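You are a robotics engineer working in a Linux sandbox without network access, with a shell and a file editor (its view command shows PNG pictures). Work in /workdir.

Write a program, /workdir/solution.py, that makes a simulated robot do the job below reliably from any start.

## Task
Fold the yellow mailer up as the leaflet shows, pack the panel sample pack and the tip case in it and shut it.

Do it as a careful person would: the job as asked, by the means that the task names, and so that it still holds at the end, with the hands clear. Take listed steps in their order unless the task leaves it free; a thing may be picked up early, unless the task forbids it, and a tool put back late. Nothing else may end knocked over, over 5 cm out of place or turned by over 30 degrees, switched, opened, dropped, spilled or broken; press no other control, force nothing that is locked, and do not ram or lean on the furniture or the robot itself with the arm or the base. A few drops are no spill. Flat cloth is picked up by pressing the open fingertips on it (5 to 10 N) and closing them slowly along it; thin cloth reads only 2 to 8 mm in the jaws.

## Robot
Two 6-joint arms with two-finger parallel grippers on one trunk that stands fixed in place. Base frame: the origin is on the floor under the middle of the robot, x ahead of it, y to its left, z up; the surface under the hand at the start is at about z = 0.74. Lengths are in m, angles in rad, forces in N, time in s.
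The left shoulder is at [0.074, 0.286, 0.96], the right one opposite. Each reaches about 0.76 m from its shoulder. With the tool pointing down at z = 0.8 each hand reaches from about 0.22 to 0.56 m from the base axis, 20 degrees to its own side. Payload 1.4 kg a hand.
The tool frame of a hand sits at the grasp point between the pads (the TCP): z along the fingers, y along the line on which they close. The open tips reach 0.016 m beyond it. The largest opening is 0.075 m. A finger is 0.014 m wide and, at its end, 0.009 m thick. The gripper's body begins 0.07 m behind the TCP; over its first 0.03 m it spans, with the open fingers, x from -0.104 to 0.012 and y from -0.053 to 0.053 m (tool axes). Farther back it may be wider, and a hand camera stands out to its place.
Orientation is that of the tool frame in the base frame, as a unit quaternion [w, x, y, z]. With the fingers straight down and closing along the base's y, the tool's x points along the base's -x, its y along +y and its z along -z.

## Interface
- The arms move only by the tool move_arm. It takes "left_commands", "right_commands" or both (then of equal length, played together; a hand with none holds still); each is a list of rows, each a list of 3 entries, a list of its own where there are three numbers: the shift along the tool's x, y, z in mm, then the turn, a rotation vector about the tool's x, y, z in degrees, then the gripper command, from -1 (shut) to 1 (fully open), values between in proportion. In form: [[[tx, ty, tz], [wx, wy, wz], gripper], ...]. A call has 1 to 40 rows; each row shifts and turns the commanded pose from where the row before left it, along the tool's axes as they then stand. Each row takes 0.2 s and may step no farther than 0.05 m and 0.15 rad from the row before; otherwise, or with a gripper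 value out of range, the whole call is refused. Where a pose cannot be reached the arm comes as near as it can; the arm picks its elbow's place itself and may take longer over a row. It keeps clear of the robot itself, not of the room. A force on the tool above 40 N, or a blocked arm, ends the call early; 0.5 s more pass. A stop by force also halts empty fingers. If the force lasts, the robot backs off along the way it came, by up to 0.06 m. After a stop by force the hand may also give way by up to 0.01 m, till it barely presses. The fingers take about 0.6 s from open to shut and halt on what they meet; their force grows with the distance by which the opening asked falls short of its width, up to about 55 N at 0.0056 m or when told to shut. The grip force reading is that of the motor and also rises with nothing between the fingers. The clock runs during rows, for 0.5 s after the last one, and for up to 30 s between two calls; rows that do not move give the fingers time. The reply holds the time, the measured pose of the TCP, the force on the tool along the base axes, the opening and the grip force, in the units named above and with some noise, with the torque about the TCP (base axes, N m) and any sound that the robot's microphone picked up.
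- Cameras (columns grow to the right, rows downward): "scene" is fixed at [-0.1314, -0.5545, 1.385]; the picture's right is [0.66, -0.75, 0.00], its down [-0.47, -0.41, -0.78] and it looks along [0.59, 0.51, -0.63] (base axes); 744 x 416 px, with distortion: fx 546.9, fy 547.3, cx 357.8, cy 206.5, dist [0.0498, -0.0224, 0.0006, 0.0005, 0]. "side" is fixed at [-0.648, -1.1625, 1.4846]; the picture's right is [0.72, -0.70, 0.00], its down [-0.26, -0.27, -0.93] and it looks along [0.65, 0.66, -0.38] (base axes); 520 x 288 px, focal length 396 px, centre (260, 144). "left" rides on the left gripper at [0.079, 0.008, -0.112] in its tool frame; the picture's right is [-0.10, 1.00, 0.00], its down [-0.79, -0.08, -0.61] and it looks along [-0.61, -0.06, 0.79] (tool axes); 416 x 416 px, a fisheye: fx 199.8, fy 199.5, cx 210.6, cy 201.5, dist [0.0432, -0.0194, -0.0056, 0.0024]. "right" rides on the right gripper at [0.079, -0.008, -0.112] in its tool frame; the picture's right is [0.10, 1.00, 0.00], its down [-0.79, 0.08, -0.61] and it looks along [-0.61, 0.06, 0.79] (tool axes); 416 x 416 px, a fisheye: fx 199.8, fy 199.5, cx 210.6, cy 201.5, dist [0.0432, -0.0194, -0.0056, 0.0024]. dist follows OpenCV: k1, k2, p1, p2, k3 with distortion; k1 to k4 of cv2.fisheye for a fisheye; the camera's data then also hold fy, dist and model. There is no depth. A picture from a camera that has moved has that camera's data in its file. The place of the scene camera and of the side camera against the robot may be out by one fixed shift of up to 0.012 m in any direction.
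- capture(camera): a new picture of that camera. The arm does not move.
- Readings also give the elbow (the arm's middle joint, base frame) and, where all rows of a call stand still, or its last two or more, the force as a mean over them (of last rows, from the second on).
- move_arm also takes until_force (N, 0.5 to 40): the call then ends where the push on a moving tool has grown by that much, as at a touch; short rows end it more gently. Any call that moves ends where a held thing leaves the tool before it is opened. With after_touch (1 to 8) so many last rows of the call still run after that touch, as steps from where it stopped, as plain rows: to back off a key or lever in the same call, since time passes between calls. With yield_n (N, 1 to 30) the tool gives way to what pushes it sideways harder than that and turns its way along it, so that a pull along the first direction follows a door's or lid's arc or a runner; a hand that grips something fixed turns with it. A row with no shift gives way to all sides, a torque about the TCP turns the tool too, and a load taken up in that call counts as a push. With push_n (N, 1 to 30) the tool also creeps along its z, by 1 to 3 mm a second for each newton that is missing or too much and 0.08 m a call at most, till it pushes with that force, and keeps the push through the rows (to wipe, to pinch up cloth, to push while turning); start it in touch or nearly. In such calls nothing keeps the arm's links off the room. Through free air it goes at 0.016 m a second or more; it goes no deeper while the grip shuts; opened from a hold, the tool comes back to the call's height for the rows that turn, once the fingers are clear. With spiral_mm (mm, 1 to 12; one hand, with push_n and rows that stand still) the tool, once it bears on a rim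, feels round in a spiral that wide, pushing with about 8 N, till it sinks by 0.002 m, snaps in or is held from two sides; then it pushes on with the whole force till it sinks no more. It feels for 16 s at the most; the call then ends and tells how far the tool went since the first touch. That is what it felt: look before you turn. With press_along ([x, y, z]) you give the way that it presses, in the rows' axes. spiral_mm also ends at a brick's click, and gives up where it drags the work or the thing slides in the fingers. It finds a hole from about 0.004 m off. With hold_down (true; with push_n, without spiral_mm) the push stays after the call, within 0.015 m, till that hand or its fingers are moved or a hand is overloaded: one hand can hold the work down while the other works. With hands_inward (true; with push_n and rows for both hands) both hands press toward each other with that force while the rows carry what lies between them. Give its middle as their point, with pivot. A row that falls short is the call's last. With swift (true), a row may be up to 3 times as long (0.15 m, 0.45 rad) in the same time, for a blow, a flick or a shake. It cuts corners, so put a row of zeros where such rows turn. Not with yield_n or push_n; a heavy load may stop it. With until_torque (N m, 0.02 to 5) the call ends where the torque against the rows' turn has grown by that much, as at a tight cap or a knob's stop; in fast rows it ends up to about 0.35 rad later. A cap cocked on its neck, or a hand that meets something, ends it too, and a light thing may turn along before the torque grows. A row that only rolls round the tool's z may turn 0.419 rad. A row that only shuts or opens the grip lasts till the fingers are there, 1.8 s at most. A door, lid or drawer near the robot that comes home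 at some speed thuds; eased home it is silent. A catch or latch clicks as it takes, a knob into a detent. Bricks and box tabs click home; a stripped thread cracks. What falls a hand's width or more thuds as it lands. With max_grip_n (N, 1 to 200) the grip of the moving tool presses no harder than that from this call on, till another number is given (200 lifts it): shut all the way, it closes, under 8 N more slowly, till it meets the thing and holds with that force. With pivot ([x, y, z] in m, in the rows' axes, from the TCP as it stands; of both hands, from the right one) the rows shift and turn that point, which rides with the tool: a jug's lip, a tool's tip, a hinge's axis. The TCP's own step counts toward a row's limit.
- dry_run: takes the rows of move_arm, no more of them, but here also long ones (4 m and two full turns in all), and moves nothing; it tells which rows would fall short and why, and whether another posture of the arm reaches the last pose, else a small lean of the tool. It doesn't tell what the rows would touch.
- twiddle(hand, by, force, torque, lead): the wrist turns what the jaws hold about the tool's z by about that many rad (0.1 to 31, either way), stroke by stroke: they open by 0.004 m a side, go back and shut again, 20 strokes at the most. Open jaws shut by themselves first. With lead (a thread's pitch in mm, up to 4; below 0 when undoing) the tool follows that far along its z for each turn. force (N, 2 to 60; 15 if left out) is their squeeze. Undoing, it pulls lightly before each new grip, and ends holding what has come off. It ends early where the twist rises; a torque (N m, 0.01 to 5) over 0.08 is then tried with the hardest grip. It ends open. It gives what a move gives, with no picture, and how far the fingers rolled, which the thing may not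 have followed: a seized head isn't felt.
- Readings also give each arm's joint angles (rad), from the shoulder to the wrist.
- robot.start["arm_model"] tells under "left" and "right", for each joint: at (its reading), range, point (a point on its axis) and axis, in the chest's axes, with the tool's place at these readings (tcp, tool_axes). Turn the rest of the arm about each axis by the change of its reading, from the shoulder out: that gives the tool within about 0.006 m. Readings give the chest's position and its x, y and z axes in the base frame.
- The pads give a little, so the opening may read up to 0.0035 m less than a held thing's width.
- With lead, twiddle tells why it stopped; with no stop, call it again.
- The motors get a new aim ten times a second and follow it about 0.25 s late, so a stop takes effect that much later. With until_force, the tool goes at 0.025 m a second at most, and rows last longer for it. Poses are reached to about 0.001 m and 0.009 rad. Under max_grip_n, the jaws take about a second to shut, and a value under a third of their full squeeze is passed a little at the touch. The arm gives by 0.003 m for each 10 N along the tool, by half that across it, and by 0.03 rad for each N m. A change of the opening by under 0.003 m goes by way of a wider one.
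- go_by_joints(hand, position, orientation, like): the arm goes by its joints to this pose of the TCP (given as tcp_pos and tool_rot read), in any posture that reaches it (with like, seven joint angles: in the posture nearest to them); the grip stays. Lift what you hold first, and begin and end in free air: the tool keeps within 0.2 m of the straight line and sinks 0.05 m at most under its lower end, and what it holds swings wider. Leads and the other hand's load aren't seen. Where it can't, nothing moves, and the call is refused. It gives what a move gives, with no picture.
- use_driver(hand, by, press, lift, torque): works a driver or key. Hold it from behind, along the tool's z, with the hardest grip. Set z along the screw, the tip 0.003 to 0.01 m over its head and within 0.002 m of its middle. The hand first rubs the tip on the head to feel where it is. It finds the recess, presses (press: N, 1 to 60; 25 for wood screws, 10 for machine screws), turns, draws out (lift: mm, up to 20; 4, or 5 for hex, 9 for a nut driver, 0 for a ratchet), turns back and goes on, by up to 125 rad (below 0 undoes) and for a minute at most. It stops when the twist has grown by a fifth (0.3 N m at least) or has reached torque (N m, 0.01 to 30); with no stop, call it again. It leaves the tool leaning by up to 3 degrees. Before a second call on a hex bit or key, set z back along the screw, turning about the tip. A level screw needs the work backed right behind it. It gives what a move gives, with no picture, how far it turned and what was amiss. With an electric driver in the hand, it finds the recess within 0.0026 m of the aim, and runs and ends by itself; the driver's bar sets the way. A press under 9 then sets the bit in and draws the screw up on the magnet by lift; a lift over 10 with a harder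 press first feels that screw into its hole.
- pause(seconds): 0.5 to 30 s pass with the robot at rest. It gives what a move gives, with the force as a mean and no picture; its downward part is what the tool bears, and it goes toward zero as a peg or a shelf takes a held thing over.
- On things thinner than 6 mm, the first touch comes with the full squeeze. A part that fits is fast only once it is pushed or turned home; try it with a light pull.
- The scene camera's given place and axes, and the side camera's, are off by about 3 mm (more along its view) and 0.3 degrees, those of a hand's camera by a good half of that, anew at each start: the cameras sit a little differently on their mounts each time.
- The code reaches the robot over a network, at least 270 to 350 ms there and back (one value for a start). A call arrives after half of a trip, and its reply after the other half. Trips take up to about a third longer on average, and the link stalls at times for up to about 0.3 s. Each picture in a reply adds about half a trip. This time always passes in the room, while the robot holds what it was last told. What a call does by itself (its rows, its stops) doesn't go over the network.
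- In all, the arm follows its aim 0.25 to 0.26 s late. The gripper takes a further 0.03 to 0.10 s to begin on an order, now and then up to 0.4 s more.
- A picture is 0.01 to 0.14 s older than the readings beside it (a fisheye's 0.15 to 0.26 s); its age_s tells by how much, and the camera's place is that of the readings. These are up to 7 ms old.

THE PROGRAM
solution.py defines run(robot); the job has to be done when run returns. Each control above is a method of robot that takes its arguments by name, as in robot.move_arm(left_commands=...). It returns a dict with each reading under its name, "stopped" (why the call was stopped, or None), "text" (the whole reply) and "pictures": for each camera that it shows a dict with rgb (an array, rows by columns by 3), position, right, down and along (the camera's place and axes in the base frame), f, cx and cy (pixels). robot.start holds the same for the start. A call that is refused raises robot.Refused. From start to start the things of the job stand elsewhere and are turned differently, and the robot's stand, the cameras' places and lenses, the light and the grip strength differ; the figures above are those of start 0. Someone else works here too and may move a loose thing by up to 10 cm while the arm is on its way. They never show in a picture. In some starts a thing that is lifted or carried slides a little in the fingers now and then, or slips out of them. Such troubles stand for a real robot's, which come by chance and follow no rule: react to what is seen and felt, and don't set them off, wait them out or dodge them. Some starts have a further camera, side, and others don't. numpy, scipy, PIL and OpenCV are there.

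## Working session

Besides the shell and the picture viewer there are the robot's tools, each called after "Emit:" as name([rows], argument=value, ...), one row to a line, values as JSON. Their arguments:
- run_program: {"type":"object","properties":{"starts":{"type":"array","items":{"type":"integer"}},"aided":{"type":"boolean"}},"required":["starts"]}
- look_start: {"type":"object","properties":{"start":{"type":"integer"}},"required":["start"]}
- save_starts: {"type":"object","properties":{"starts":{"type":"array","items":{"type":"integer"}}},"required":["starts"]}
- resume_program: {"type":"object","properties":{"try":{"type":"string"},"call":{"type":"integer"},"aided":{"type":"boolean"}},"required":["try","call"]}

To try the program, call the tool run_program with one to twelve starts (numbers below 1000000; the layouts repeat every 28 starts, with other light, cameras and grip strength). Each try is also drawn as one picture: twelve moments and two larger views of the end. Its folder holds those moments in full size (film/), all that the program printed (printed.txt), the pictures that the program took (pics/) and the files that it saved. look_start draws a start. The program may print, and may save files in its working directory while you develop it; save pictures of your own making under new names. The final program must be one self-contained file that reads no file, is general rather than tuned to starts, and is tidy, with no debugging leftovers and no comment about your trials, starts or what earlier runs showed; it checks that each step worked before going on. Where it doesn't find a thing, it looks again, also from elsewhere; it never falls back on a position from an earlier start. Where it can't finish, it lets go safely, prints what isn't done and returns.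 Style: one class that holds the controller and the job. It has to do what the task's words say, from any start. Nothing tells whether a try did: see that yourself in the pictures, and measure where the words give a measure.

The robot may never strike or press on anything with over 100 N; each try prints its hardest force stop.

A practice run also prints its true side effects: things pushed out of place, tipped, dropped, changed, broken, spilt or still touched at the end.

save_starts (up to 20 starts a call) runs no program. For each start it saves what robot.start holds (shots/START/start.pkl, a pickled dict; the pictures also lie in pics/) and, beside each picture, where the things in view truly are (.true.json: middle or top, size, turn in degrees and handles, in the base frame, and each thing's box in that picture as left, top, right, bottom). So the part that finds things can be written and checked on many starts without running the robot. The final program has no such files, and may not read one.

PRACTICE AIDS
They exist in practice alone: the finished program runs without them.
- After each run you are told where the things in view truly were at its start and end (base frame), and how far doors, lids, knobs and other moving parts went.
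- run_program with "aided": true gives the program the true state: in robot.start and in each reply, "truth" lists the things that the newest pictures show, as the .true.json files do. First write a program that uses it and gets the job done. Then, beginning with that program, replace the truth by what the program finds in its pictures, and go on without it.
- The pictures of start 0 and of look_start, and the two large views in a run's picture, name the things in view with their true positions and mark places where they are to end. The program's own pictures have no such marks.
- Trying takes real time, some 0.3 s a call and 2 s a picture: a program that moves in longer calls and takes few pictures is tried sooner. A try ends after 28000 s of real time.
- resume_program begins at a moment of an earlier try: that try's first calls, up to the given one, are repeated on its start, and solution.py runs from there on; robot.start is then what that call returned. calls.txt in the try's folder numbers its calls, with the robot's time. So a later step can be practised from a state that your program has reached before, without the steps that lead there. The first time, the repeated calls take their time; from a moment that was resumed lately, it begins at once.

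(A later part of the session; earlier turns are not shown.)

View /workdir/v/m0.png

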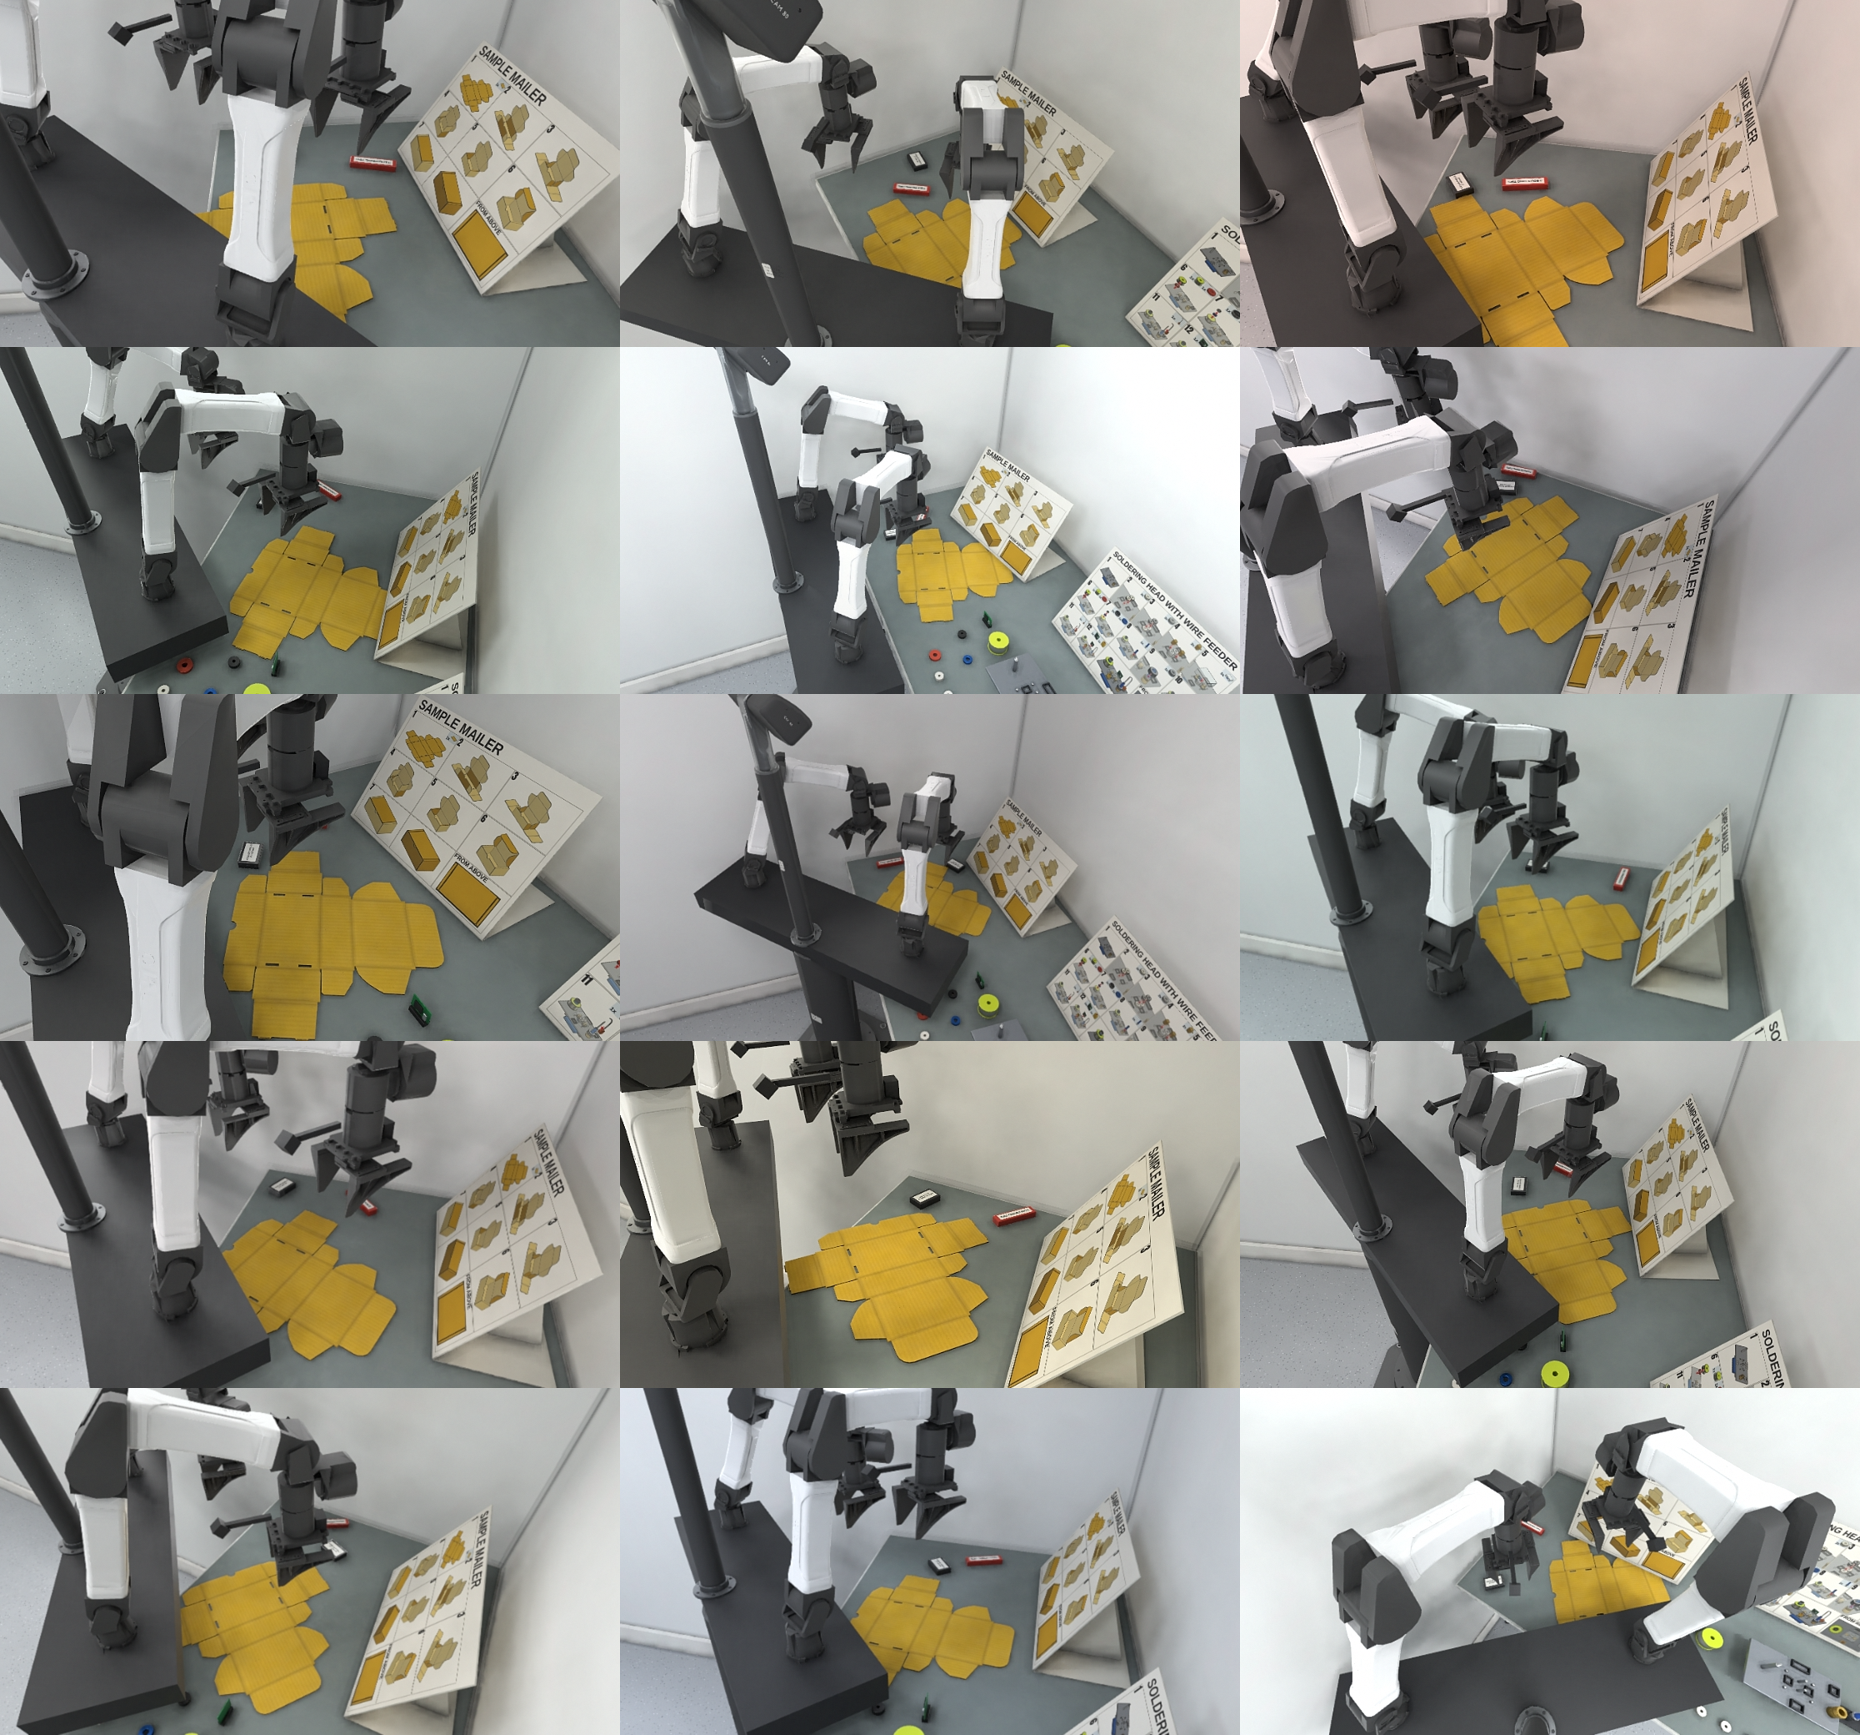

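View /workdir/v/m1.png

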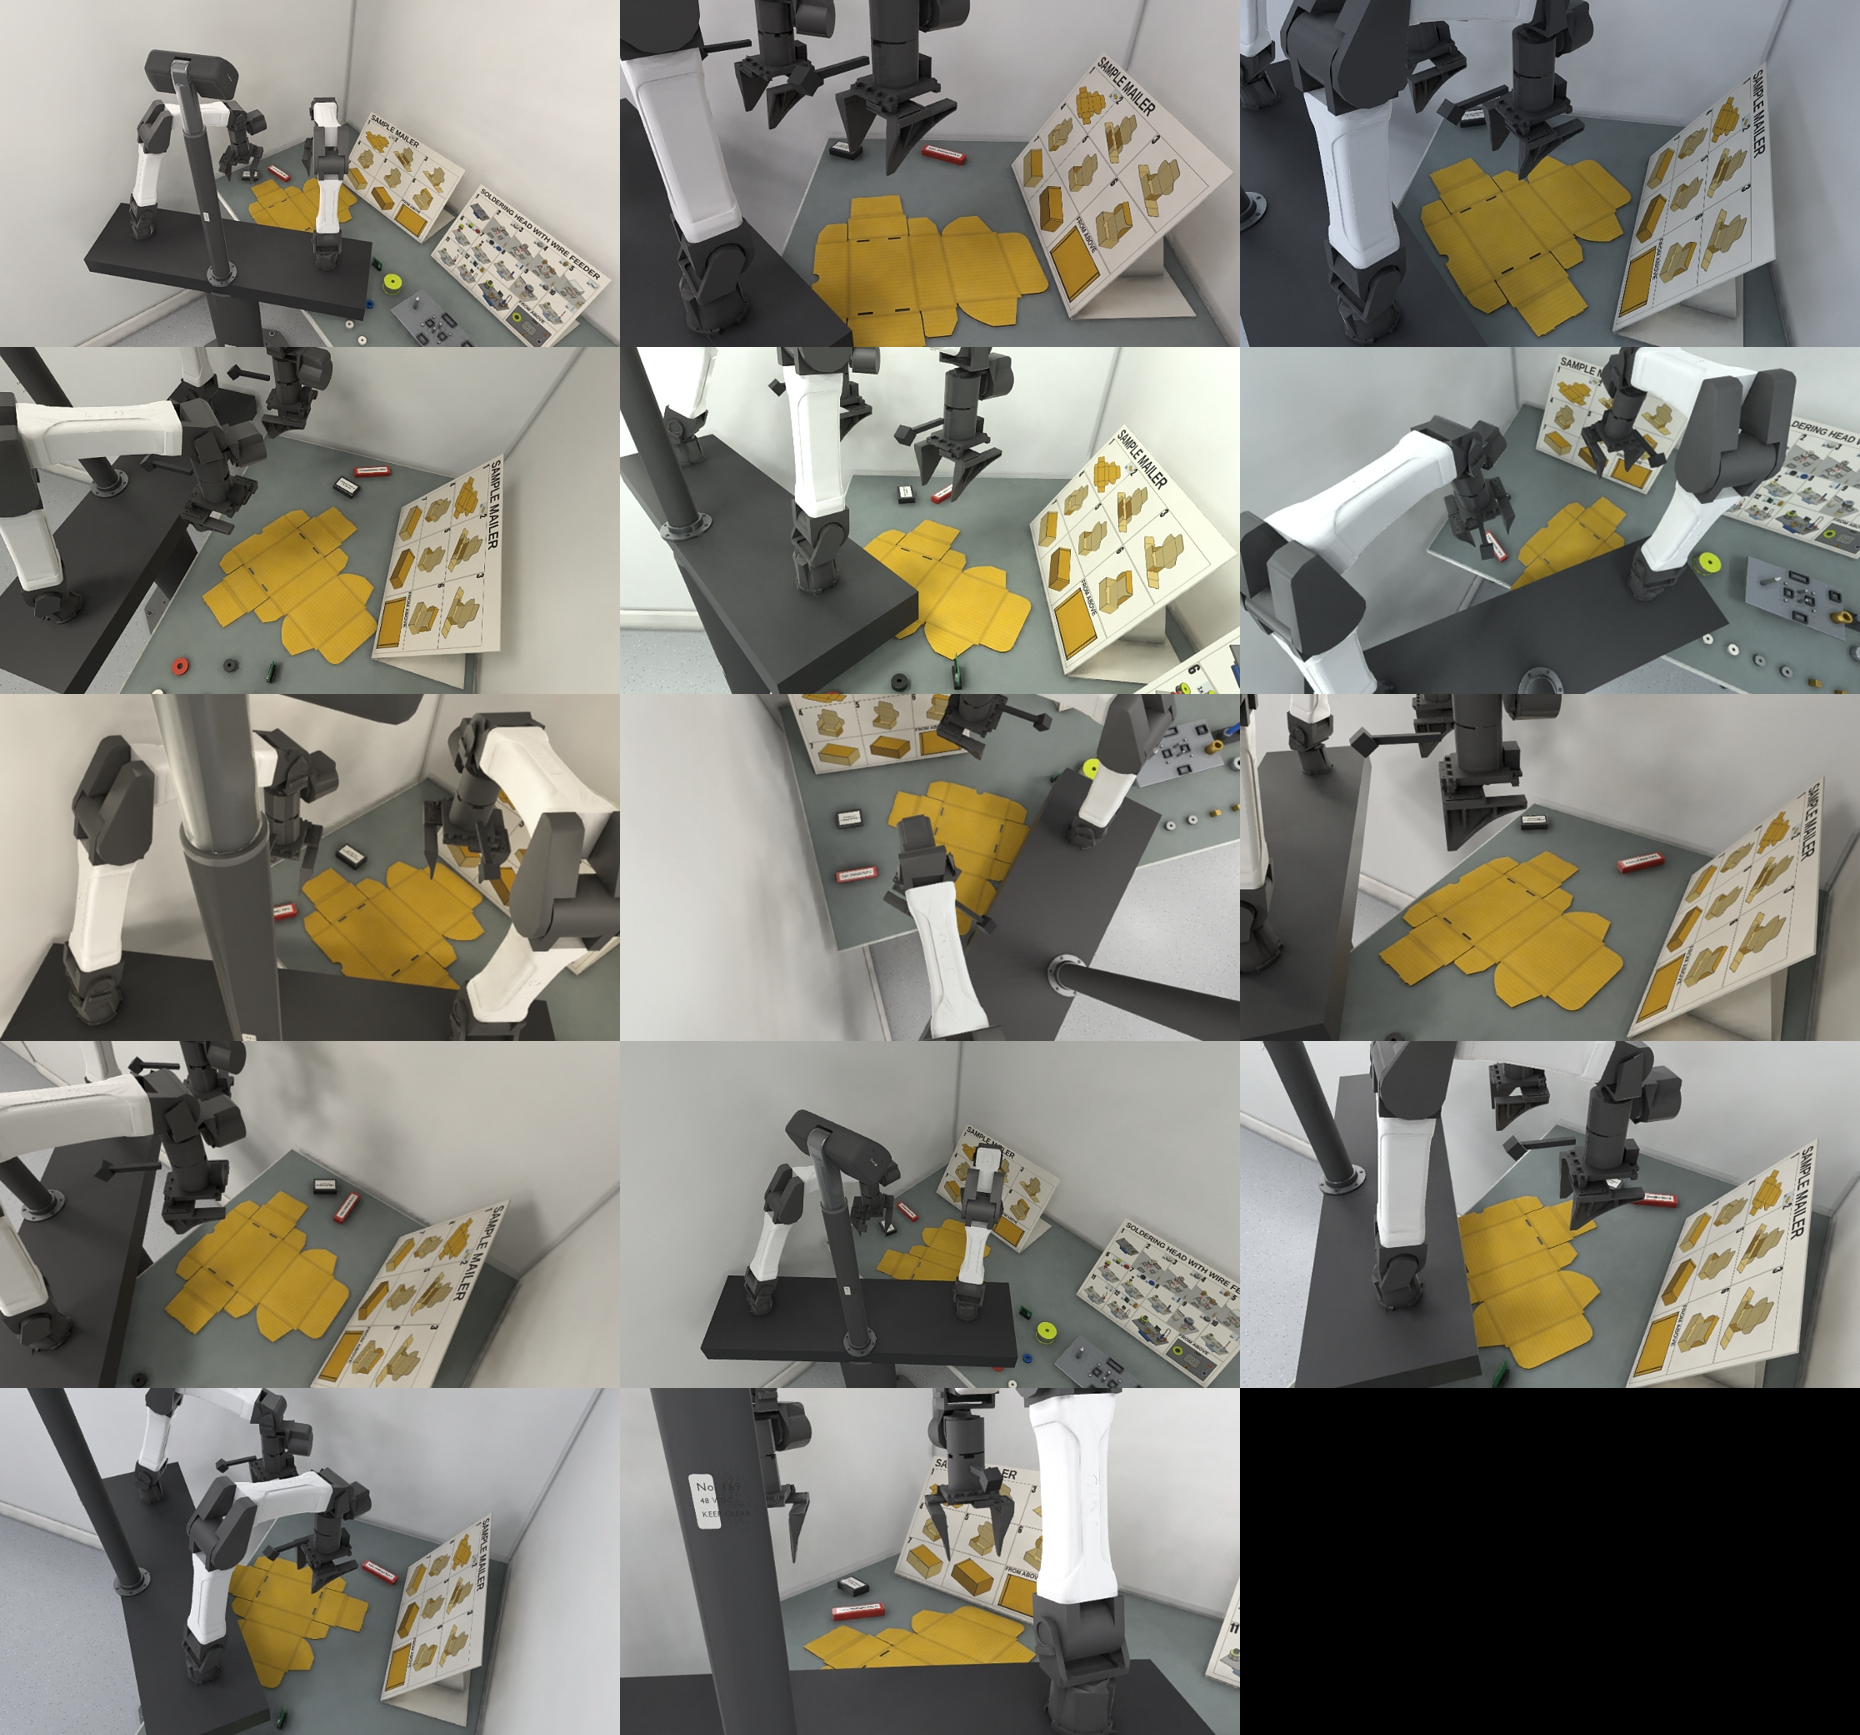

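```bash
cd /workdir; python3 -c "
import cv2, numpy as np
im=cv2.imread('shots/6/pics/000_scene.png')
src=np.float32([[503,5],[722,121],[578,295],[421,151]])
dst=np.float32([[20,20],[1400,20],[1400,1100],[20,1100]])
H=cv2.getPerspectiveTransform(src,dst)
cv2.imwrite('v/a.png',cv2.warpPerspective(im,H,(1420,1120),flags=cv2.INTER_CUBIC))
import pickle
s=pickle.load(open('shots/0/start.pkl','rb'))
print(s.keys())
"

```

```text
dict_keys(['stopped', 'text', 't', 'left_tcp_pos', 'left_tool_rot', 'left_ft_force', 'left_wrist_torque', 'left_gripper_width', 'left_grasp_force', 'left_joint angles', 'left_elbow', 'right_tcp_pos', 'right_tool_rot', 'right_ft_force', 'right_wrist_torque', 'right_gripper_width', 'right_grasp_force', 'right_joint angles', 'right_elbow', 'chest position', 'chest axes', 'pictures'])
```

View /workdir/v/a.png

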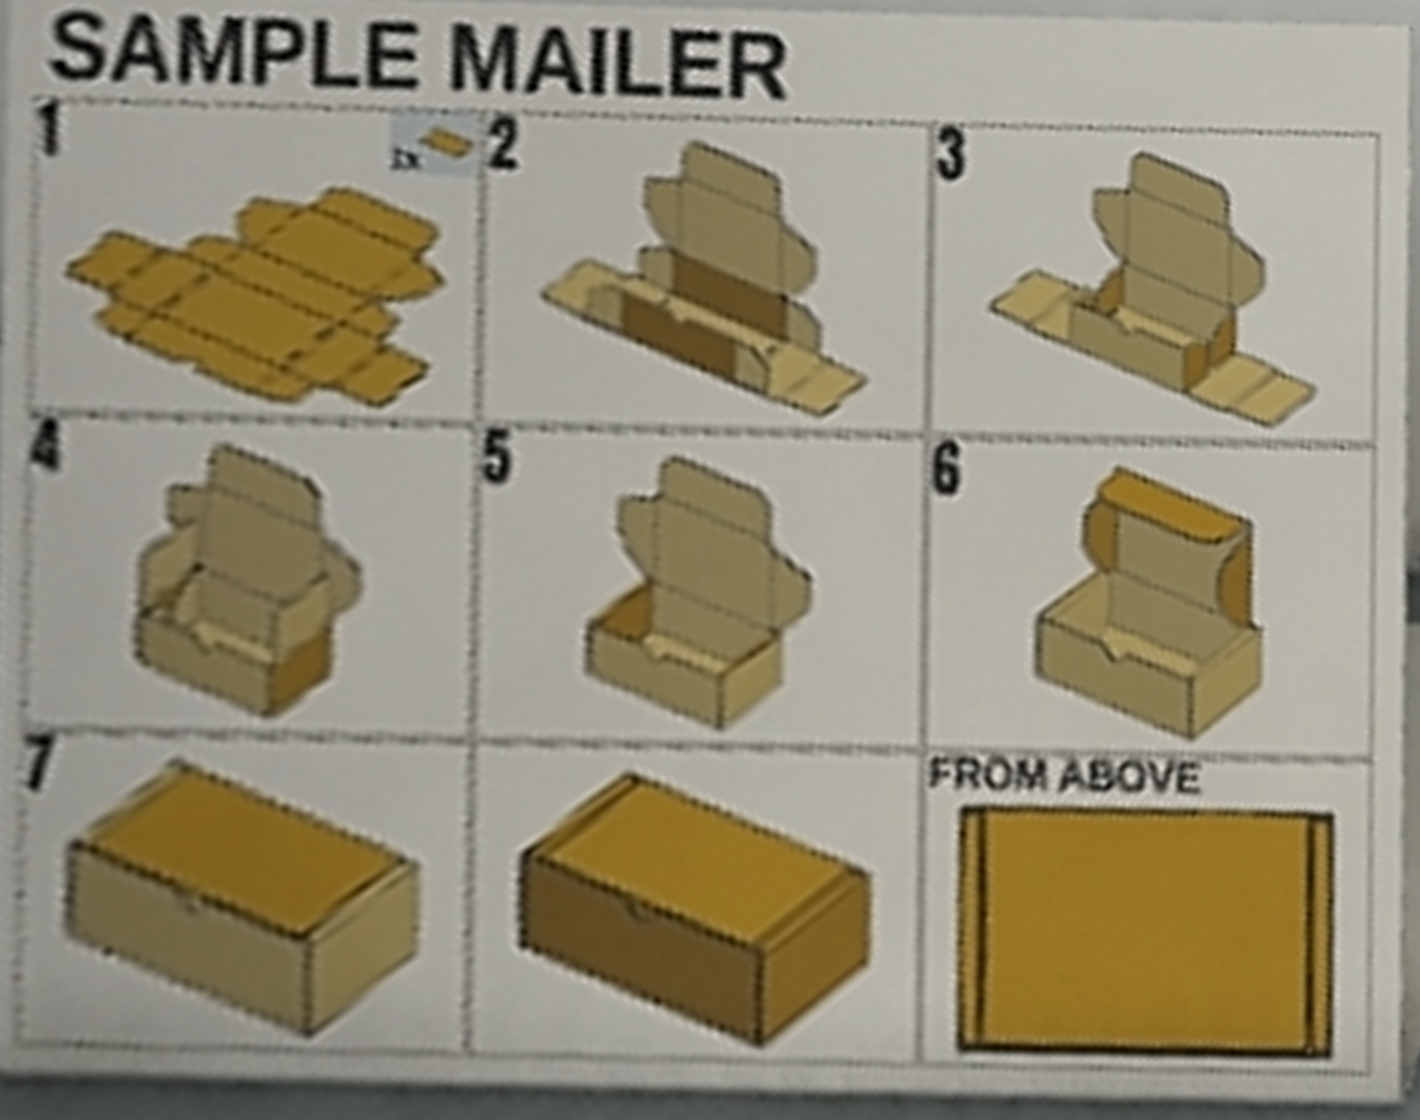

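```bash
cd /workdir; cat > geo.py <<'E'
import pickle,json,glob,os
import numpy as np
from collections import defaultdict
D=defaultdict(list)
for s in sorted(int(x) for x in os.listdir('shots')):
    th={}
    for c in ['scene','left','right','side']:
        f=f'shots/{s}/pics/000_{c}.true.json'
        if os.path.exists(f):
            for x in json.load(open(f))['things']: th[x['name']]=x
    m=th['yellow mailer']; a=np.radians(m['yaw']); c=np.array(m['centre'])
    R=np.array([[np.cos(a),-np.sin(a),0],[np.sin(a),np.cos(a),0],[0,0,1]])
    out=[]
    for k,v in th.items():
        if k.startswith('yellow mailer '):
            for f in ['centre','pivot','top']:
                if f in v: D[k,f].append(R.T@(np.array(v[f])-c)*1000)
            if 'handles' in v: D[k,'h'].append(R.T@(np.array(v['handles'][0])-c)*1000)
            if 'axis' in v: D[k,'axis'].append(R.T@np.array(v['axis']))
            if 'now' in v and abs(v['now'])>0.5: out.append((k[14:],v['now']))
    print(s,m['tilt'],m['foot_top_z'],out,[k for k in th if not k.startswith('yellow')])
for k in sorted(D): print(k,np.round(np.median(D[k],0),1),np.round(np.std(D[k],0),1),len(D[k]))
E
python3 geo.py
cat > solution.py <<'E'
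import pickle
def run(robot):
    print(robot.start.keys())
    print(robot.start.get('arm_model'))
    print([a for a in dir(robot) if not a.startswith('_')])
    print(robot.start.get('truth'))
    r=robot.move_arm(left_commands=[[[0,0,-10],[0,0,0],-1]]*3, right_commands=[[[0,0,-10],[0,0,0],-1]]*3)
    print(r['text']); print(r.keys(), r['pictures'].keys())
    r=robot.capture(camera='scene'); print(r['text'][:300], r.keys())
    r=robot.pause(seconds=1); print(r['text'][:300], r.keys())
    r=robot.dry_run(right_commands=[[[0,0,200],[0,0,0],-1],[[-300,0,0],[0,0,0],-1],[[-300,0,0],[0,0,0],-1]]); print(r['text'], r.keys())
E
```

```text
0 0 [0.74, 0.743] [] ['panel sample pack', 'tip case']
1 0 [0.74, 0.743] [] ['panel sample pack', 'tip case']
2 0 [0.74, 0.743] [] ['panel sample pack', 'tip case']
3 1 [0.74, 0.745] [] ['panel sample pack', 'tip case']
4 1 [0.74, 0.748] [('right front ear', 0.9), ('right outer wall', 1.0), ('right back ear', 0.6)] ['panel sample pack', 'tip case']
5 0 [0.74, 0.743] [] ['panel sample pack', 'tip case']
6 0 [0.74, 0.743] [] ['panel sample pack', 'tip case']
8 0 [0.74, 0.743] [] ['panel sample pack', 'tip case']
9 0 [0.74, 0.743] [] ['panel sample pack', 'tip case']
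10 0 [0.74, 0.743] [] ['panel sample pack', 'tip case']
11 0 [0.74, 0.743] [] ['panel sample pack', 'tip case']
12 0 [0.74, 0.743] [] ['panel sample pack', 'tip case']
13 0 [0.74, 0.743] [] ['panel sample pack', 'tip case']
14 0 [0.74, 0.743] [] ['panel sample pack', 'tip case']
15 1 [0.74, 0.746] [('front wall', 1.3), ('back wall', -1.1)] ['panel sample pack', 'tip case', 'leaflet']
16 0 [0.74, 0.743] [] ['panel sample pack', 'tip case']
17 0 [0.74, 0.743] [] ['panel sample pack', 'tip case']
18 0 [0.74, 0.743] [] ['panel sample pack', 'tip case']
19 0 [0.74, 0.743] [] ['panel sample pack', 'tip case', 'brake nut']
20 0 [0.74, 0.743] [] ['panel sample pack', 'tip case']
21 0 [0.74, 0.743] [] ['panel sample pack', 'tip case', 'leaflet']
22 0 [0.74, 0.743] [] ['panel sample pack', 'tip case']
23 0 [0.74, 0.743] [] ['panel sample pack', 'tip case']
24 0 [0.74, 0.743] [] ['panel sample pack', 'tip case', 'brake nut', 'driver card']
25 0 [0.74, 0.743] [] ['panel sample pack', 'tip case']
26 0 [0.74, 0.743] [] ['panel sample pack', 'tip case']
27 0 [0.74, 0.743] [] ['panel sample pack', 'tip case']
28 0 [0.74, 0.743] [] ['panel sample pack', 'tip case']
29 0 [0.74, 0.743] [] ['panel sample pack', 'tip case']
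('yellow mailer back wall', 'axis') [ 1. -0.  0.] [0. 0. 0.] 29
('yellow mailer back wall', 'centre') [ 0.1 83.5  0. ] [0.6 0.4 0.2] 29
('yellow mailer back wall', 'pivot') [-0.  53.9  0. ] [0.5 0.5 0.2] 29
('yellow mailer front wall', 'axis') [-1.  0.  0.] [0. 0. 0.] 25
('yellow mailer front wall', 'centre') [ -0.1 -83.4   0. ] [0.5 0.5 0.2] 25
('yellow mailer front wall', 'pivot') [ -0.  -54.1   0. ] [0.4 0.4 0.2] 25
('yellow mailer inside', 'top') [0.  4.1 2. ] [0.3 0.4 0. ] 29
('yellow mailer left back ear', 'axis') [0. 1. 0.] [0. 0. 0.] 22
('yellow mailer left back ear', 'centre') [-108.7   82.     0. ] [0.5 0.7 0.7] 22
('yellow mailer left back ear', 'h') [-126.9   78.2    0. ] [0.5 0.8 0.7] 22
('yellow mailer left back ear', 'pivot') [-84.9  84.1   0. ] [0.5 0.5 0.6] 22
('yellow mailer left front ear', 'axis') [0. 1. 0.] [0. 0. 0.] 26
('yellow mailer left front ear', 'centre') [-108.7  -82.2    0. ] [0.6 0.7 0.5] 26
('yellow mailer left front ear', 'h') [-126.8  -78.4    0. ] [0.4 0.8 0.6] 26
('yellow mailer left front ear', 'pivot') [-84.8 -84.4   0. ] [0.5 0.7 0.5] 26
('yellow mailer left inner wall', 'axis') [0. 1. 0.] [0. 0. 0.] 20
('yellow mailer left inner wall', 'centre') [-183.2   -0.3    0. ] [0.4 0.7 0.7] 20
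('yellow mailer left inner wall', 'h') [-204.3    0.     0. ] [0.3 0.9 0.9] 20
('yellow mailer left inner wall', 'pivot') [-154.2   -0.2    0. ] [0.3 0.7 0.7] 20
('yellow mailer left lid wing', 'axis') [0. 1. 0.] [0. 0. 0.] 13
('yellow mailer left lid wing', 'centre') [-98.3 165.9   0. ] [1.  0.7 0.5] 13
('yellow mailer left lid wing', 'h') [-118.9  176.9    0. ] [1.  0.8 0.5] 13
('yellow mailer left lid wing', 'pivot') [-77.1 163.6   0. ] [1.1 0.5 0.5] 13
('yellow mailer left outer wall', 'axis') [0. 1. 0.] [0. 0. 0.] 24
('yellow mailer left outer wall', 'centre') [-118.1   -0.2    0. ] [0.3 0.6 0.6] 24
('yellow mailer left outer wall', 'pivot') [-88.3  -0.1   0. ] [0.4 0.6 0.4] 24
('yellow mailer left wall top', 'axis') [0. 1. 0.] [0. 0. 0.] 23
('yellow mailer left wall top', 'centre') [-1.508e+02  1.000e-01  0.000e+00] [0.4 0.9 0.7] 23
('yellow mailer left wall top', 'pivot') [-1.472e+02  1.000e-01  0.000e+00] [0.4 0.7 0.7] 23
('yellow mailer lid', 'axis') [ 1. -0.  0.] [0. 0. 0.] 21
('yellow mailer lid', 'centre') [  0.2 165.7   0. ] [1.  0.4 0.5] 21
('yellow mailer lid', 'pivot') [  0.2 113.1   0. ] [0.7 0.3 0.4] 21
('yellow mailer right back ear', 'axis') [-0. -1.  0.] [0. 0. 0.] 26
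('yellow mailer right back ear', 'centre') [108.9  82.2   0. ] [0.5 0.5 0.4] 26
('yellow mailer right back ear', 'h') [126.8  78.3   0. ] [0.6 0.7 0.4] 26
('yellow mailer right back ear', 'pivot') [85.  84.2  0. ] [0.6 0.5 0.4] 26
('yellow mailer right front ear', 'axis') [-0. -1.  0.] [0. 0. 0.] 21
('yellow mailer right front ear', 'centre') [108.4 -82.    0. ] [0.7 0.6 0.5] 21
('yellow mailer right front ear', 'h') [126.9 -78.2   0. ] [0.5 0.6 0.5] 21
('yellow mailer right front ear', 'pivot') [ 84.9 -84.1   0. ] [0.5 0.6 0.6] 21
('yellow mailer right inner wall', 'axis') [-0. -1.  0.] [0. 0. 0.] 18
('yellow mailer right inner wall', 'centre') [183.3  -0.3   0. ] [0.4 0.9 0.5] 18
('yellow mailer right inner wall', 'h') [204.5   0.    0. ] [0.4 0.9 0.5] 18
('yellow mailer right inner wall', 'pivot') [ 1.543e+02 -1.000e-01  0.000e+00] [0.5 0.7 0.5] 18
('yellow mailer right lid wing', 'axis') [-0. -1.  0.] [0. 0. 0.] 17
('yellow mailer right lid wing', 'centre') [ 98.3 166.    0. ] [1.  0.6 0. ] 17
('yellow mailer right lid wing', 'h') [118.9 177.    0. ] [1.  0.6 0. ] 17
('yellow mailer right lid wing', 'pivot') [ 77.1 164.    0. ] [1.  0.5 0. ] 17
('yellow mailer right outer wall', 'axis') [-0. -1.  0.] [0. 0. 0.] 26
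('yellow mailer right outer wall', 'centre') [118.1   0.2   0. ] [0.4 0.6 0.4] 26
('yellow mailer right outer wall', 'pivot') [88.3  0.2  0. ] [0.3 0.5 0.4] 26
('yellow mailer right wall top', 'axis') [-0. -1.  0.] [0. 0. 0.] 24
('yellow mailer right wall top', 'centre') [150.8  -0.    0. ] [0.5 0.6 0.4] 24
('yellow mailer right wall top', 'pivot') [147.3   0.    0. ] [0.4 0.7 0.4] 24
('yellow mailer tuck flap', 'axis') [ 1. -0.  0.] [0. 0. 0.] 8
('yellow mailer tuck flap', 'centre') [-2.000e-01  2.439e+02  0.000e+00] [1.5 0.4 0. ] 8
('yellow mailer tuck flap', 'h') [1.000e-01 2.618e+02 0.000e+00] [1.7 0.3 0. ] 8
('yellow mailer tuck flap', 'pivot') [ -0.4 217.6   0. ] [1.4 0.3 0. ] 8
```

Emit:
run_program(starts=[6], aided=true)

```text
start 6: the program ran to its end; ended at 5 s after 4 calls; force stops 0; side effects: none; picture: runs/003_start6/film.png
truly, at the start (base frame, m): yellow mailer middle [0.323, -0.022, 0.741], turned -117.0 degrees; panel sample pack middle [0.323, 0.189, 0.749], turned 59.0 degrees; yellow mailer inside top [0.327, -0.024, 0.743], turned -117.0 degrees; tip case middle [0.482, 0.252, 0.748], turned -38.0 degrees; yellow mailer right front ear middle [0.2, -0.081, 0.741], turned to -0.0 degrees (shut 90.0, open 0.0); yellow mailer front wall middle [0.249, 0.016, 0.741], turned to 0.0 degrees (shut 90.0, open 0.0); yellow mailer right outer wall middle [0.269, -0.127, 0.741], turned to -0.0 degrees (shut 90.0, open 0.0); yellow mailer right wall top middle [0.254, -0.156, 0.741], turned to 0.0 degrees (shut 90.0, open 0.0); yellow mailer left front ear middle [0.3, 0.112, 0.741], turned to -0.0 degrees (shut 90.0, open 0.0); yellow mailer right back ear middle [0.346, -0.156, 0.741], turned to 0.0 degrees (shut 90.0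, open 0.0); yellow mailer back wall middle [0.397, -0.061, 0.741], turned to -0.0 degrees (shut 90.0, open 0.0); yellow mailer right inner wall middle [0.239, -0.185, 0.741], turned to 0.0 degrees (shut 90.0, open 0.0); yellow mailer left wall top middle [0.392, 0.112, 0.741], turned to 0.0 degrees (shut 90.0, open 0.0); yellow mailer left inner wall middle [0.407, 0.141, 0.741], turned to 0.0 degrees (shut 90.0, open 0.0); yellow mailer left outer wall middle [0.377, 0.083, 0.741], turned to -0.0 degrees (shut 90.0, open 0.0); yellow mailer left back ear middle [0.446, 0.037, 0.741], turned to 0.0 degrees (shut 90.0, open 0.0)
truly, at the end (base frame, m): yellow mailer middle [0.323, -0.022, 0.741], turned -117.0 degrees; panel sample pack middle [0.323, 0.189, 0.749], turned 59.0 degrees; yellow mailer inside top [0.327, -0.024, 0.743], turned -117.0 degrees; tip case middle [0.482, 0.252, 0.748], turned -38.0 degrees; yellow mailer right front ear middle [0.2, -0.081, 0.741], turned to -0.0 degrees (shut 90.0, open 0.0); yellow mailer front wall middle [0.249, 0.016, 0.741], turned to 0.0 degrees (shut 90.0, open 0.0); yellow mailer right outer wall middle [0.269, -0.127, 0.741], turned to -0.0 degrees (shut 90.0, open 0.0); yellow mailer right wall top middle [0.254, -0.156, 0.741], turned to 0.0 degrees (shut 90.0, open 0.0); yellow mailer left front ear middle [0.3, 0.112, 0.741], turned to -0.0 degrees (shut 90.0, open 0.0); yellow mailer right back ear middle [0.346, -0.156, 0.741], turned to 0.0 degrees (shut 90.0, open 0.0); yellow mailer back wall middle [0.397, -0.061, 0.741], turned to -0.0 degrees (shut 90.0, open 0.0); yellow mailer right inner wall middle [0.239, -0.185, 0.741], turned to 0.0 degrees (shut 90.0, open 0.0); yellow mailer left wall top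 middle [0.392, 0.112, 0.741], turned to 0.0 degrees (shut 90.0, open 0.0); yellow mailer left inner wall middle [0.407, 0.141, 0.741], turned to 0.0 degrees (shut 90.0, open 0.0); yellow mailer left outer wall middle [0.377, 0.083, 0.741], turned to -0.0 degrees (shut 90.0, open 0.0); yellow mailer left back ear middle [0.446, 0.037, 0.741], turned to 0.0 degrees (shut 90.0, open 0.0)
truly, parts that move: yellow mailer right front ear turns from 90 (shut) to 0 (open) degrees: -0 at the start, -0 to -0 on the way, -0 at the end; yellow mailer front wall turns from 90 (shut) to 0 (open) degrees: 0 at the start, 0 to 0 on the way, 0 at the end; yellow mailer right outer wall turns from 90 (shut) to 0 (open) degrees: -0 at the start, -0 to -0 on the way, -0 at the end; yellow mailer right wall top turns from 90 (shut) to 0 (open) degrees: 0 at the start, 0 to 0 on the way, 0 at the end; yellow mailer left front ear turns from 90 (shut) to 0 (open) degrees: -0 at the start, -0 to -0 on the way, -0 at the end; yellow mailer right back ear turns from 90 (shut) to 0 (open) degrees: 0 at the start, 0 to 0 on the way, 0 at the end; yellow mailer back wall turns from 90 (shut) to 0 (open) degrees: -0 at the start, -0 to -0 on the way, -0 at the end; yellow mailer right inner wall turns from 90 (shut) to 0 (open) degrees: 0 at the start, 0 to 0 on the way, 0 at the end
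.5]
left_wrist_torque: [-0.03, -0.03, 0.0]
left_gripper_width: 0.0
left_grasp_force: 44.1
left_joint angles: [0.435, 0.106, 0.0, 1.499, 1.527, 1.564, 0.429]
left_elbow: [0.1039, 0.2798, 1.2212]
left hand out of reach, approached as far as the arm can: row 2 (row 2: joint 4 at its end (1 is at the shoulder); short by 0.011 m and 0.0 rad)
right_tcp_pos: [0.2686, -0.0553, 1.022]
right_tool_rot: [0.005, 0.0, 1.0, 0.002]
right_ft_force: [-1.5, -0.5, -1.6]
right_wrist_torque: [0.02, -0.02, 0.0]
right_gripper_width: 0.0002
right_grasp_force: 43.9
right_joint angles: [0.77, 0.319, 0.0, 1.283, 1.532, 1.574, 0.77]
right_elbow: [0.1346, -0.2296, 1.2109]
left joints allow a turn about the tool's z of: [2.618, -1.571]
right joints allow a turn about the tool's z of: [1.222, 0.0]
chest position: [0.0, -0.0001, 0.9603]
chest axes: [[1.0, 0.0, 0.0], [0.0, 1.0, 0.0], [0.0, 0.0, 1.0]]
dict_keys(['stopped', 'text', 't', 'left_tcp_pos', 'left_tool_rot', 'left_ft_force', 'left_wrist_torque', 'left_gripper_width', 'left_grasp_force', 'left_joint angles', 'left_elbow', 'left hand out of reach, approached as far as the arm can', 'right_tcp_pos', 'right_tool_rot', 'right_ft_force', 'right_wrist_torque', 'right_gripper_width', 'right_grasp_force', 'right_joint angles', 'right_elbow', "left joints allow a turn about the tool's z of", "right joints allow a turn about the tool's z of", 'chest position', 'chest axes', 'truth', 'pictures']) dict_keys([])
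taken dict_keys(['stopped', 'text', 'taken', 'truth', 'pictures'])
t: 4.0
left_tcp_pos: [0.2854, 0.1743, 1.0334]
left_tool_rot: [0.003, 0.003, 1.0, -0.006]
left_ft_force: [-2.5, 0.3, -1.9]
left_mean force: [-2.16, 0.91, -1.89]
left_wrist_torque: [-0.06, -0.03, -0.01]
left_gripper_width: 0.0
left_grasp_force: 43.6
left_joint angles: [0.435, 0.106, 0.0, 1.499, 1.527, dict_keys(['stopped', 'text', 't', 'left_tcp_pos', 'left_tool_rot', 'left_ft_force', 'left_mean force', 'left_wrist_torque', 'left_gripper_width', 'left_grasp_force', 'left_joint angles', 'left_elbow', 'right_tcp_pos', 'right_tool_rot', 'right_ft_force', 'right_mean force', 'right_wrist_torque', 'right_gripper_width', 'right_grasp_force', 'right_joint angles', 'right_elbow', 'chest position', 'chest axes', 'truth', 'pictures'])
right hand would fall short: row 2, 3 (row 2: joint 4 at its end (1 is at the shoulder); short by 0.086 m and 0.0 rad; no clear posture reaches the last pose from here) dict_keys(['stopped', 'text', 'right hand would fall short', 'truth', 'pictures'])
```

```bash
cd /workdir; ls -R runs | head -40; head -c 5000 runs/003_start6/printed.txt; echo; cat runs/003_start6/calls.txt
```

```text
runs:
003_start6

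runs/003_start6:
calls.txt
film
film.png
pics
printed.txt
solution.py

runs/003_start6/film:
00_0s.png
01_0s.png
02_0s.png
03_2s.png
04_2s.png
05_2s.png
06_2s.png
07_2s.png
08_2s.png
09_5s.png
10_5s.png
11_5s.png

runs/003_start6/pics:
000_left.json
000_left.png
000_right.json
000_right.png
000_scene.json
000_scene.png
000_side.json
000_side.png
002_scene.json
002_scene.png
dict_keys(['stopped', 'text', 't', 'left_tcp_pos', 'left_tool_rot', 'left_ft_force', 'left_wrist_torque', 'left_gripper_width', 'left_grasp_force', 'left_joint angles', 'left_elbow', 'right_tcp_pos', 'right_tool_rot', 'right_ft_force', 'right_wrist_torque', 'right_gripper_width', 'right_grasp_force', 'right_joint angles', 'right_elbow', 'chest position', 'chest axes', 'truth', 'pictures', 'arm_model'])
{'left': {'at': [0.43546, 0.10367, 0.0, 1.5413, 1.49418, 1.56416, 0.43022], 'range': [[-2.58309, 3.01942], [-1.53589, 2.05949], [0.0, 0.0], [0.03491, 3.05433], [-1.53589, 1.53589], [0.03491, 3.10669], [-2.05949, 2.05949]], 'point': [[0.06, 0.3, -0.0409], [0.0781, 0.2915, 0.0], [0.0781, 0.2915, 0.0], [0.1029, 0.28, 0.2626], [0.3284, 0.1751, 0.3042], [0.3644, 0.1583, 0.2303], [0.3286, 0.1748, 0.1949]], 'axis': [[0.0, 0.0, -1.0], [0.4219, 0.9067, 0.0], [0.0, 0.0, 0.0], [0.4219, 0.9067, 0.0], [0.4219, 0.9067, 0.0], [0.9067, -0.4219, 0.0024], [0.0006, 0.007, 1.0]], 'slides': [False, False, False, False, False, False, False], 'tcp': [0.2845, 0.1741, 0.064], 'tool_axes': [[-1.0, 0.0054, 0.0006], [0.0054, 1.0, -0.0071], [-0.0006, -0.007, -1.0]]}, 'right': {'at': [0.77178, 0.31416, 0.0, 1.35752, 1.46747, 1.57429, 0.77109], 'range': [[-2.58309, 3.01942], [-1.53589, 2.05949], [0.0, 0.0], [0.03491, 3.05433], [-1.53589, 1.53589], [0.03491, 3.10669], [-2.05949, 2.05949]], 'point': [[0.06, -0.3, -0.0409], [0.0743, -0.286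, 0.0], [0.0743, -0.286, 0.0], [0.1328, -0.2291, 0.2511], [0.3118, -0.0549, 0.2861], [0.3402, -0.0273, 0.2122], [0.3121, -0.0548, 0.1768]], 'axis': [[0.0, 0.0, 1.0], [-0.6974, 0.7167, 0.0], [0.0, 0.0, 0.0], [-0.6974, 0.7167, 0.0], [-0.6974, 0.7167, 0.0], [-0.7166, -0.6974, -0.0026], [0.0042, -0.0007, -1.0]], 'slides': [False, False, False, False, False, False, False], 'tcp': [0.2686, -0.055, 0.0457], 'tool_axes': [[-1.0, -0.0008, -0.0042], [-0.0008, 1.0, -0.0007], [0.0042, -0.0007, -1.0]]}}
['Refused', 'start']
[{'name': 'yellow mailer', 'centre': [0.323, -0.022, 0.741], 'size': [0.176, 0.108, 0.003], 'yaw': -117.0, 'tilt': 0, 'foot_top_z': [0.74, 0.743]}, {'name': 'panel sample pack', 'centre': [0.323, 0.189, 0.749], 'size': [0.066, 0.044, 0.018], 'yaw': 59.0, 'tilt': 0, 'foot_top_z': [0.74, 0.758]}, {'name': 'yellow mailer inside', 'top': [0.327, -0.024, 0.743], 'size': [0.132, 0.081], 'yaw': -117.0}, {'name': 'tip case', 'centre': [0.482, 0.252, 0.748], 'size': [0.104, 0.026, 0.017], 'yaw': -38.0, 'tilt': 0, 'foot_top_z': [0.74, 0.757]}, {'name': 'yellow mailer right front ear', 'centre': [0.2, -0.081, 0.741], 'handles': [[0.195, -0.099, 0.741]], 'moves': 'turns', 'axis': [-0.89, 0.46, 0.0], 'pivot': [0.209, -0.059, 0.741], 'now': -0.0, 'shut_open': [90.0, 0.0]}, {'name': 'yellow mailer front wall', 'centre': [0.249, 0.016, 0.741], 'moves': 'turns', 'axis': [0.46, 0.89, 0.0], 'pivot': [0.275, 0.003, 0.741], 'now': 0.0, 'shut_open': [90.0, 0.0]}, {'name': 'yellow mailer right outer wall', 'centre': [0.269, -0.127, 0.741], 'moves': 'turns', 'axis': [-0.89, 0.46, 0.0], 'pivot': [0.283, -0.101, 0.741], 'now': -0.0, 'shut_open': [90.0, 0.0]}, {'name': 'yellow mailer right wall top', 'centre': [0.254, -0.156, 0.741], 'moves': 'turns', 'axis': [-0.89, 0.46, 0.0], 'pivot': [0.256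, -0.153, 0.741], 'now': 0.0, 'shut_open': [90.0, 0.0]}, {'name': 'yellow mailer left front ear', 'centre': [0.3, 0.112, 0.741], 'handles': [[0.312, 0.126, 0.741]], 'moves': 'turns', 'axis': [0.89, -0.46, 0.0], 'pivot': [0.287, 0.092, 0.741], 'now': -0.0, 'shut_open': [90.0, 0.0]}, {'name': 'yellow mailer right back ear', 'centre': [0.346, -0.156, 0.741], 'handles': [[0.334, -0.171, 0.741]], 'moves': 'turns', 'axis': [-0.89, 0.46, 0.0], 'pivot': [0.359, -0.136, 0.741], 'now': 0.0, 'shut_open': [90.0, 0.0]}, {'name': 'yellow mailer back wall', 'centre': [0.397, -0.061, 0.741], 'moves': 'turns', 'axis': [-0.46, -0.89, 0.0], 'pivot': [0.371, -0.047, 0.741], 'now': -0.0, 'shut_open': [90.0, 0.0]}, {'name': 'yellow mailer right inner wall', 'centre': [0.239, -0.185, 0.741], 'handles': [[0.229, -0.204, 0.741]], 'moves': 'turns', 'axis': [-0.89, 0.46, 0.0], 'pivot': [0.252, -0.159, 0.741], 'now': 0.0, 'shut_open': [90.0, 0.0]}, {'name': 'yellow mailer left wall top', 'centre': [0.392, 0.112, 0.741], 'moves': 'turns', 'axis': [0.89, -0.46, 0.0], 'pivot': [0.391, 0.109, 0.741], 'now': 0.0, 'shut_open': [90.0, 0.0]}, {'name': 'yellow mailer left inner wall', 'centre': [0.407, 0.141, 0.741], 'handles': [[0.417, 0.159, 0.741]], 'moves': 'turns', 'axis': [0.89, -0.46, 0.0], 'pivot': [0.394, 0.115, 0.741], 'now': 0.0, 'shut_open': [90.0, 0.0]}, {'name': 'yellow mailer left outer wall', 'centre': [0.377, 0.083, 0.741], 'moves': 'turns', 'axis': [0.89, -0.46, 0.0], 'pivot': [0.364, 0.056, 0.741], 'now': -0.0, 'shut_open': [90.0, 0.0]}, {'name': 'yellow mailer left back ear', 'centre': [0.446, 0.037, 0.741], 'handles': [[0.451, 0.055, 0.741]], 'moves': 'turns', 'axis': [0.89, -0.46, 0.0], 'pivot': [0.437, 0.015, 0.741], 'now': 0.0, 'shut_open': [90.0, 0.0
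1 1.6 s move_arm
2 2.0 s capture
3 4.0 s pause
4 4.4 s dry_run
```

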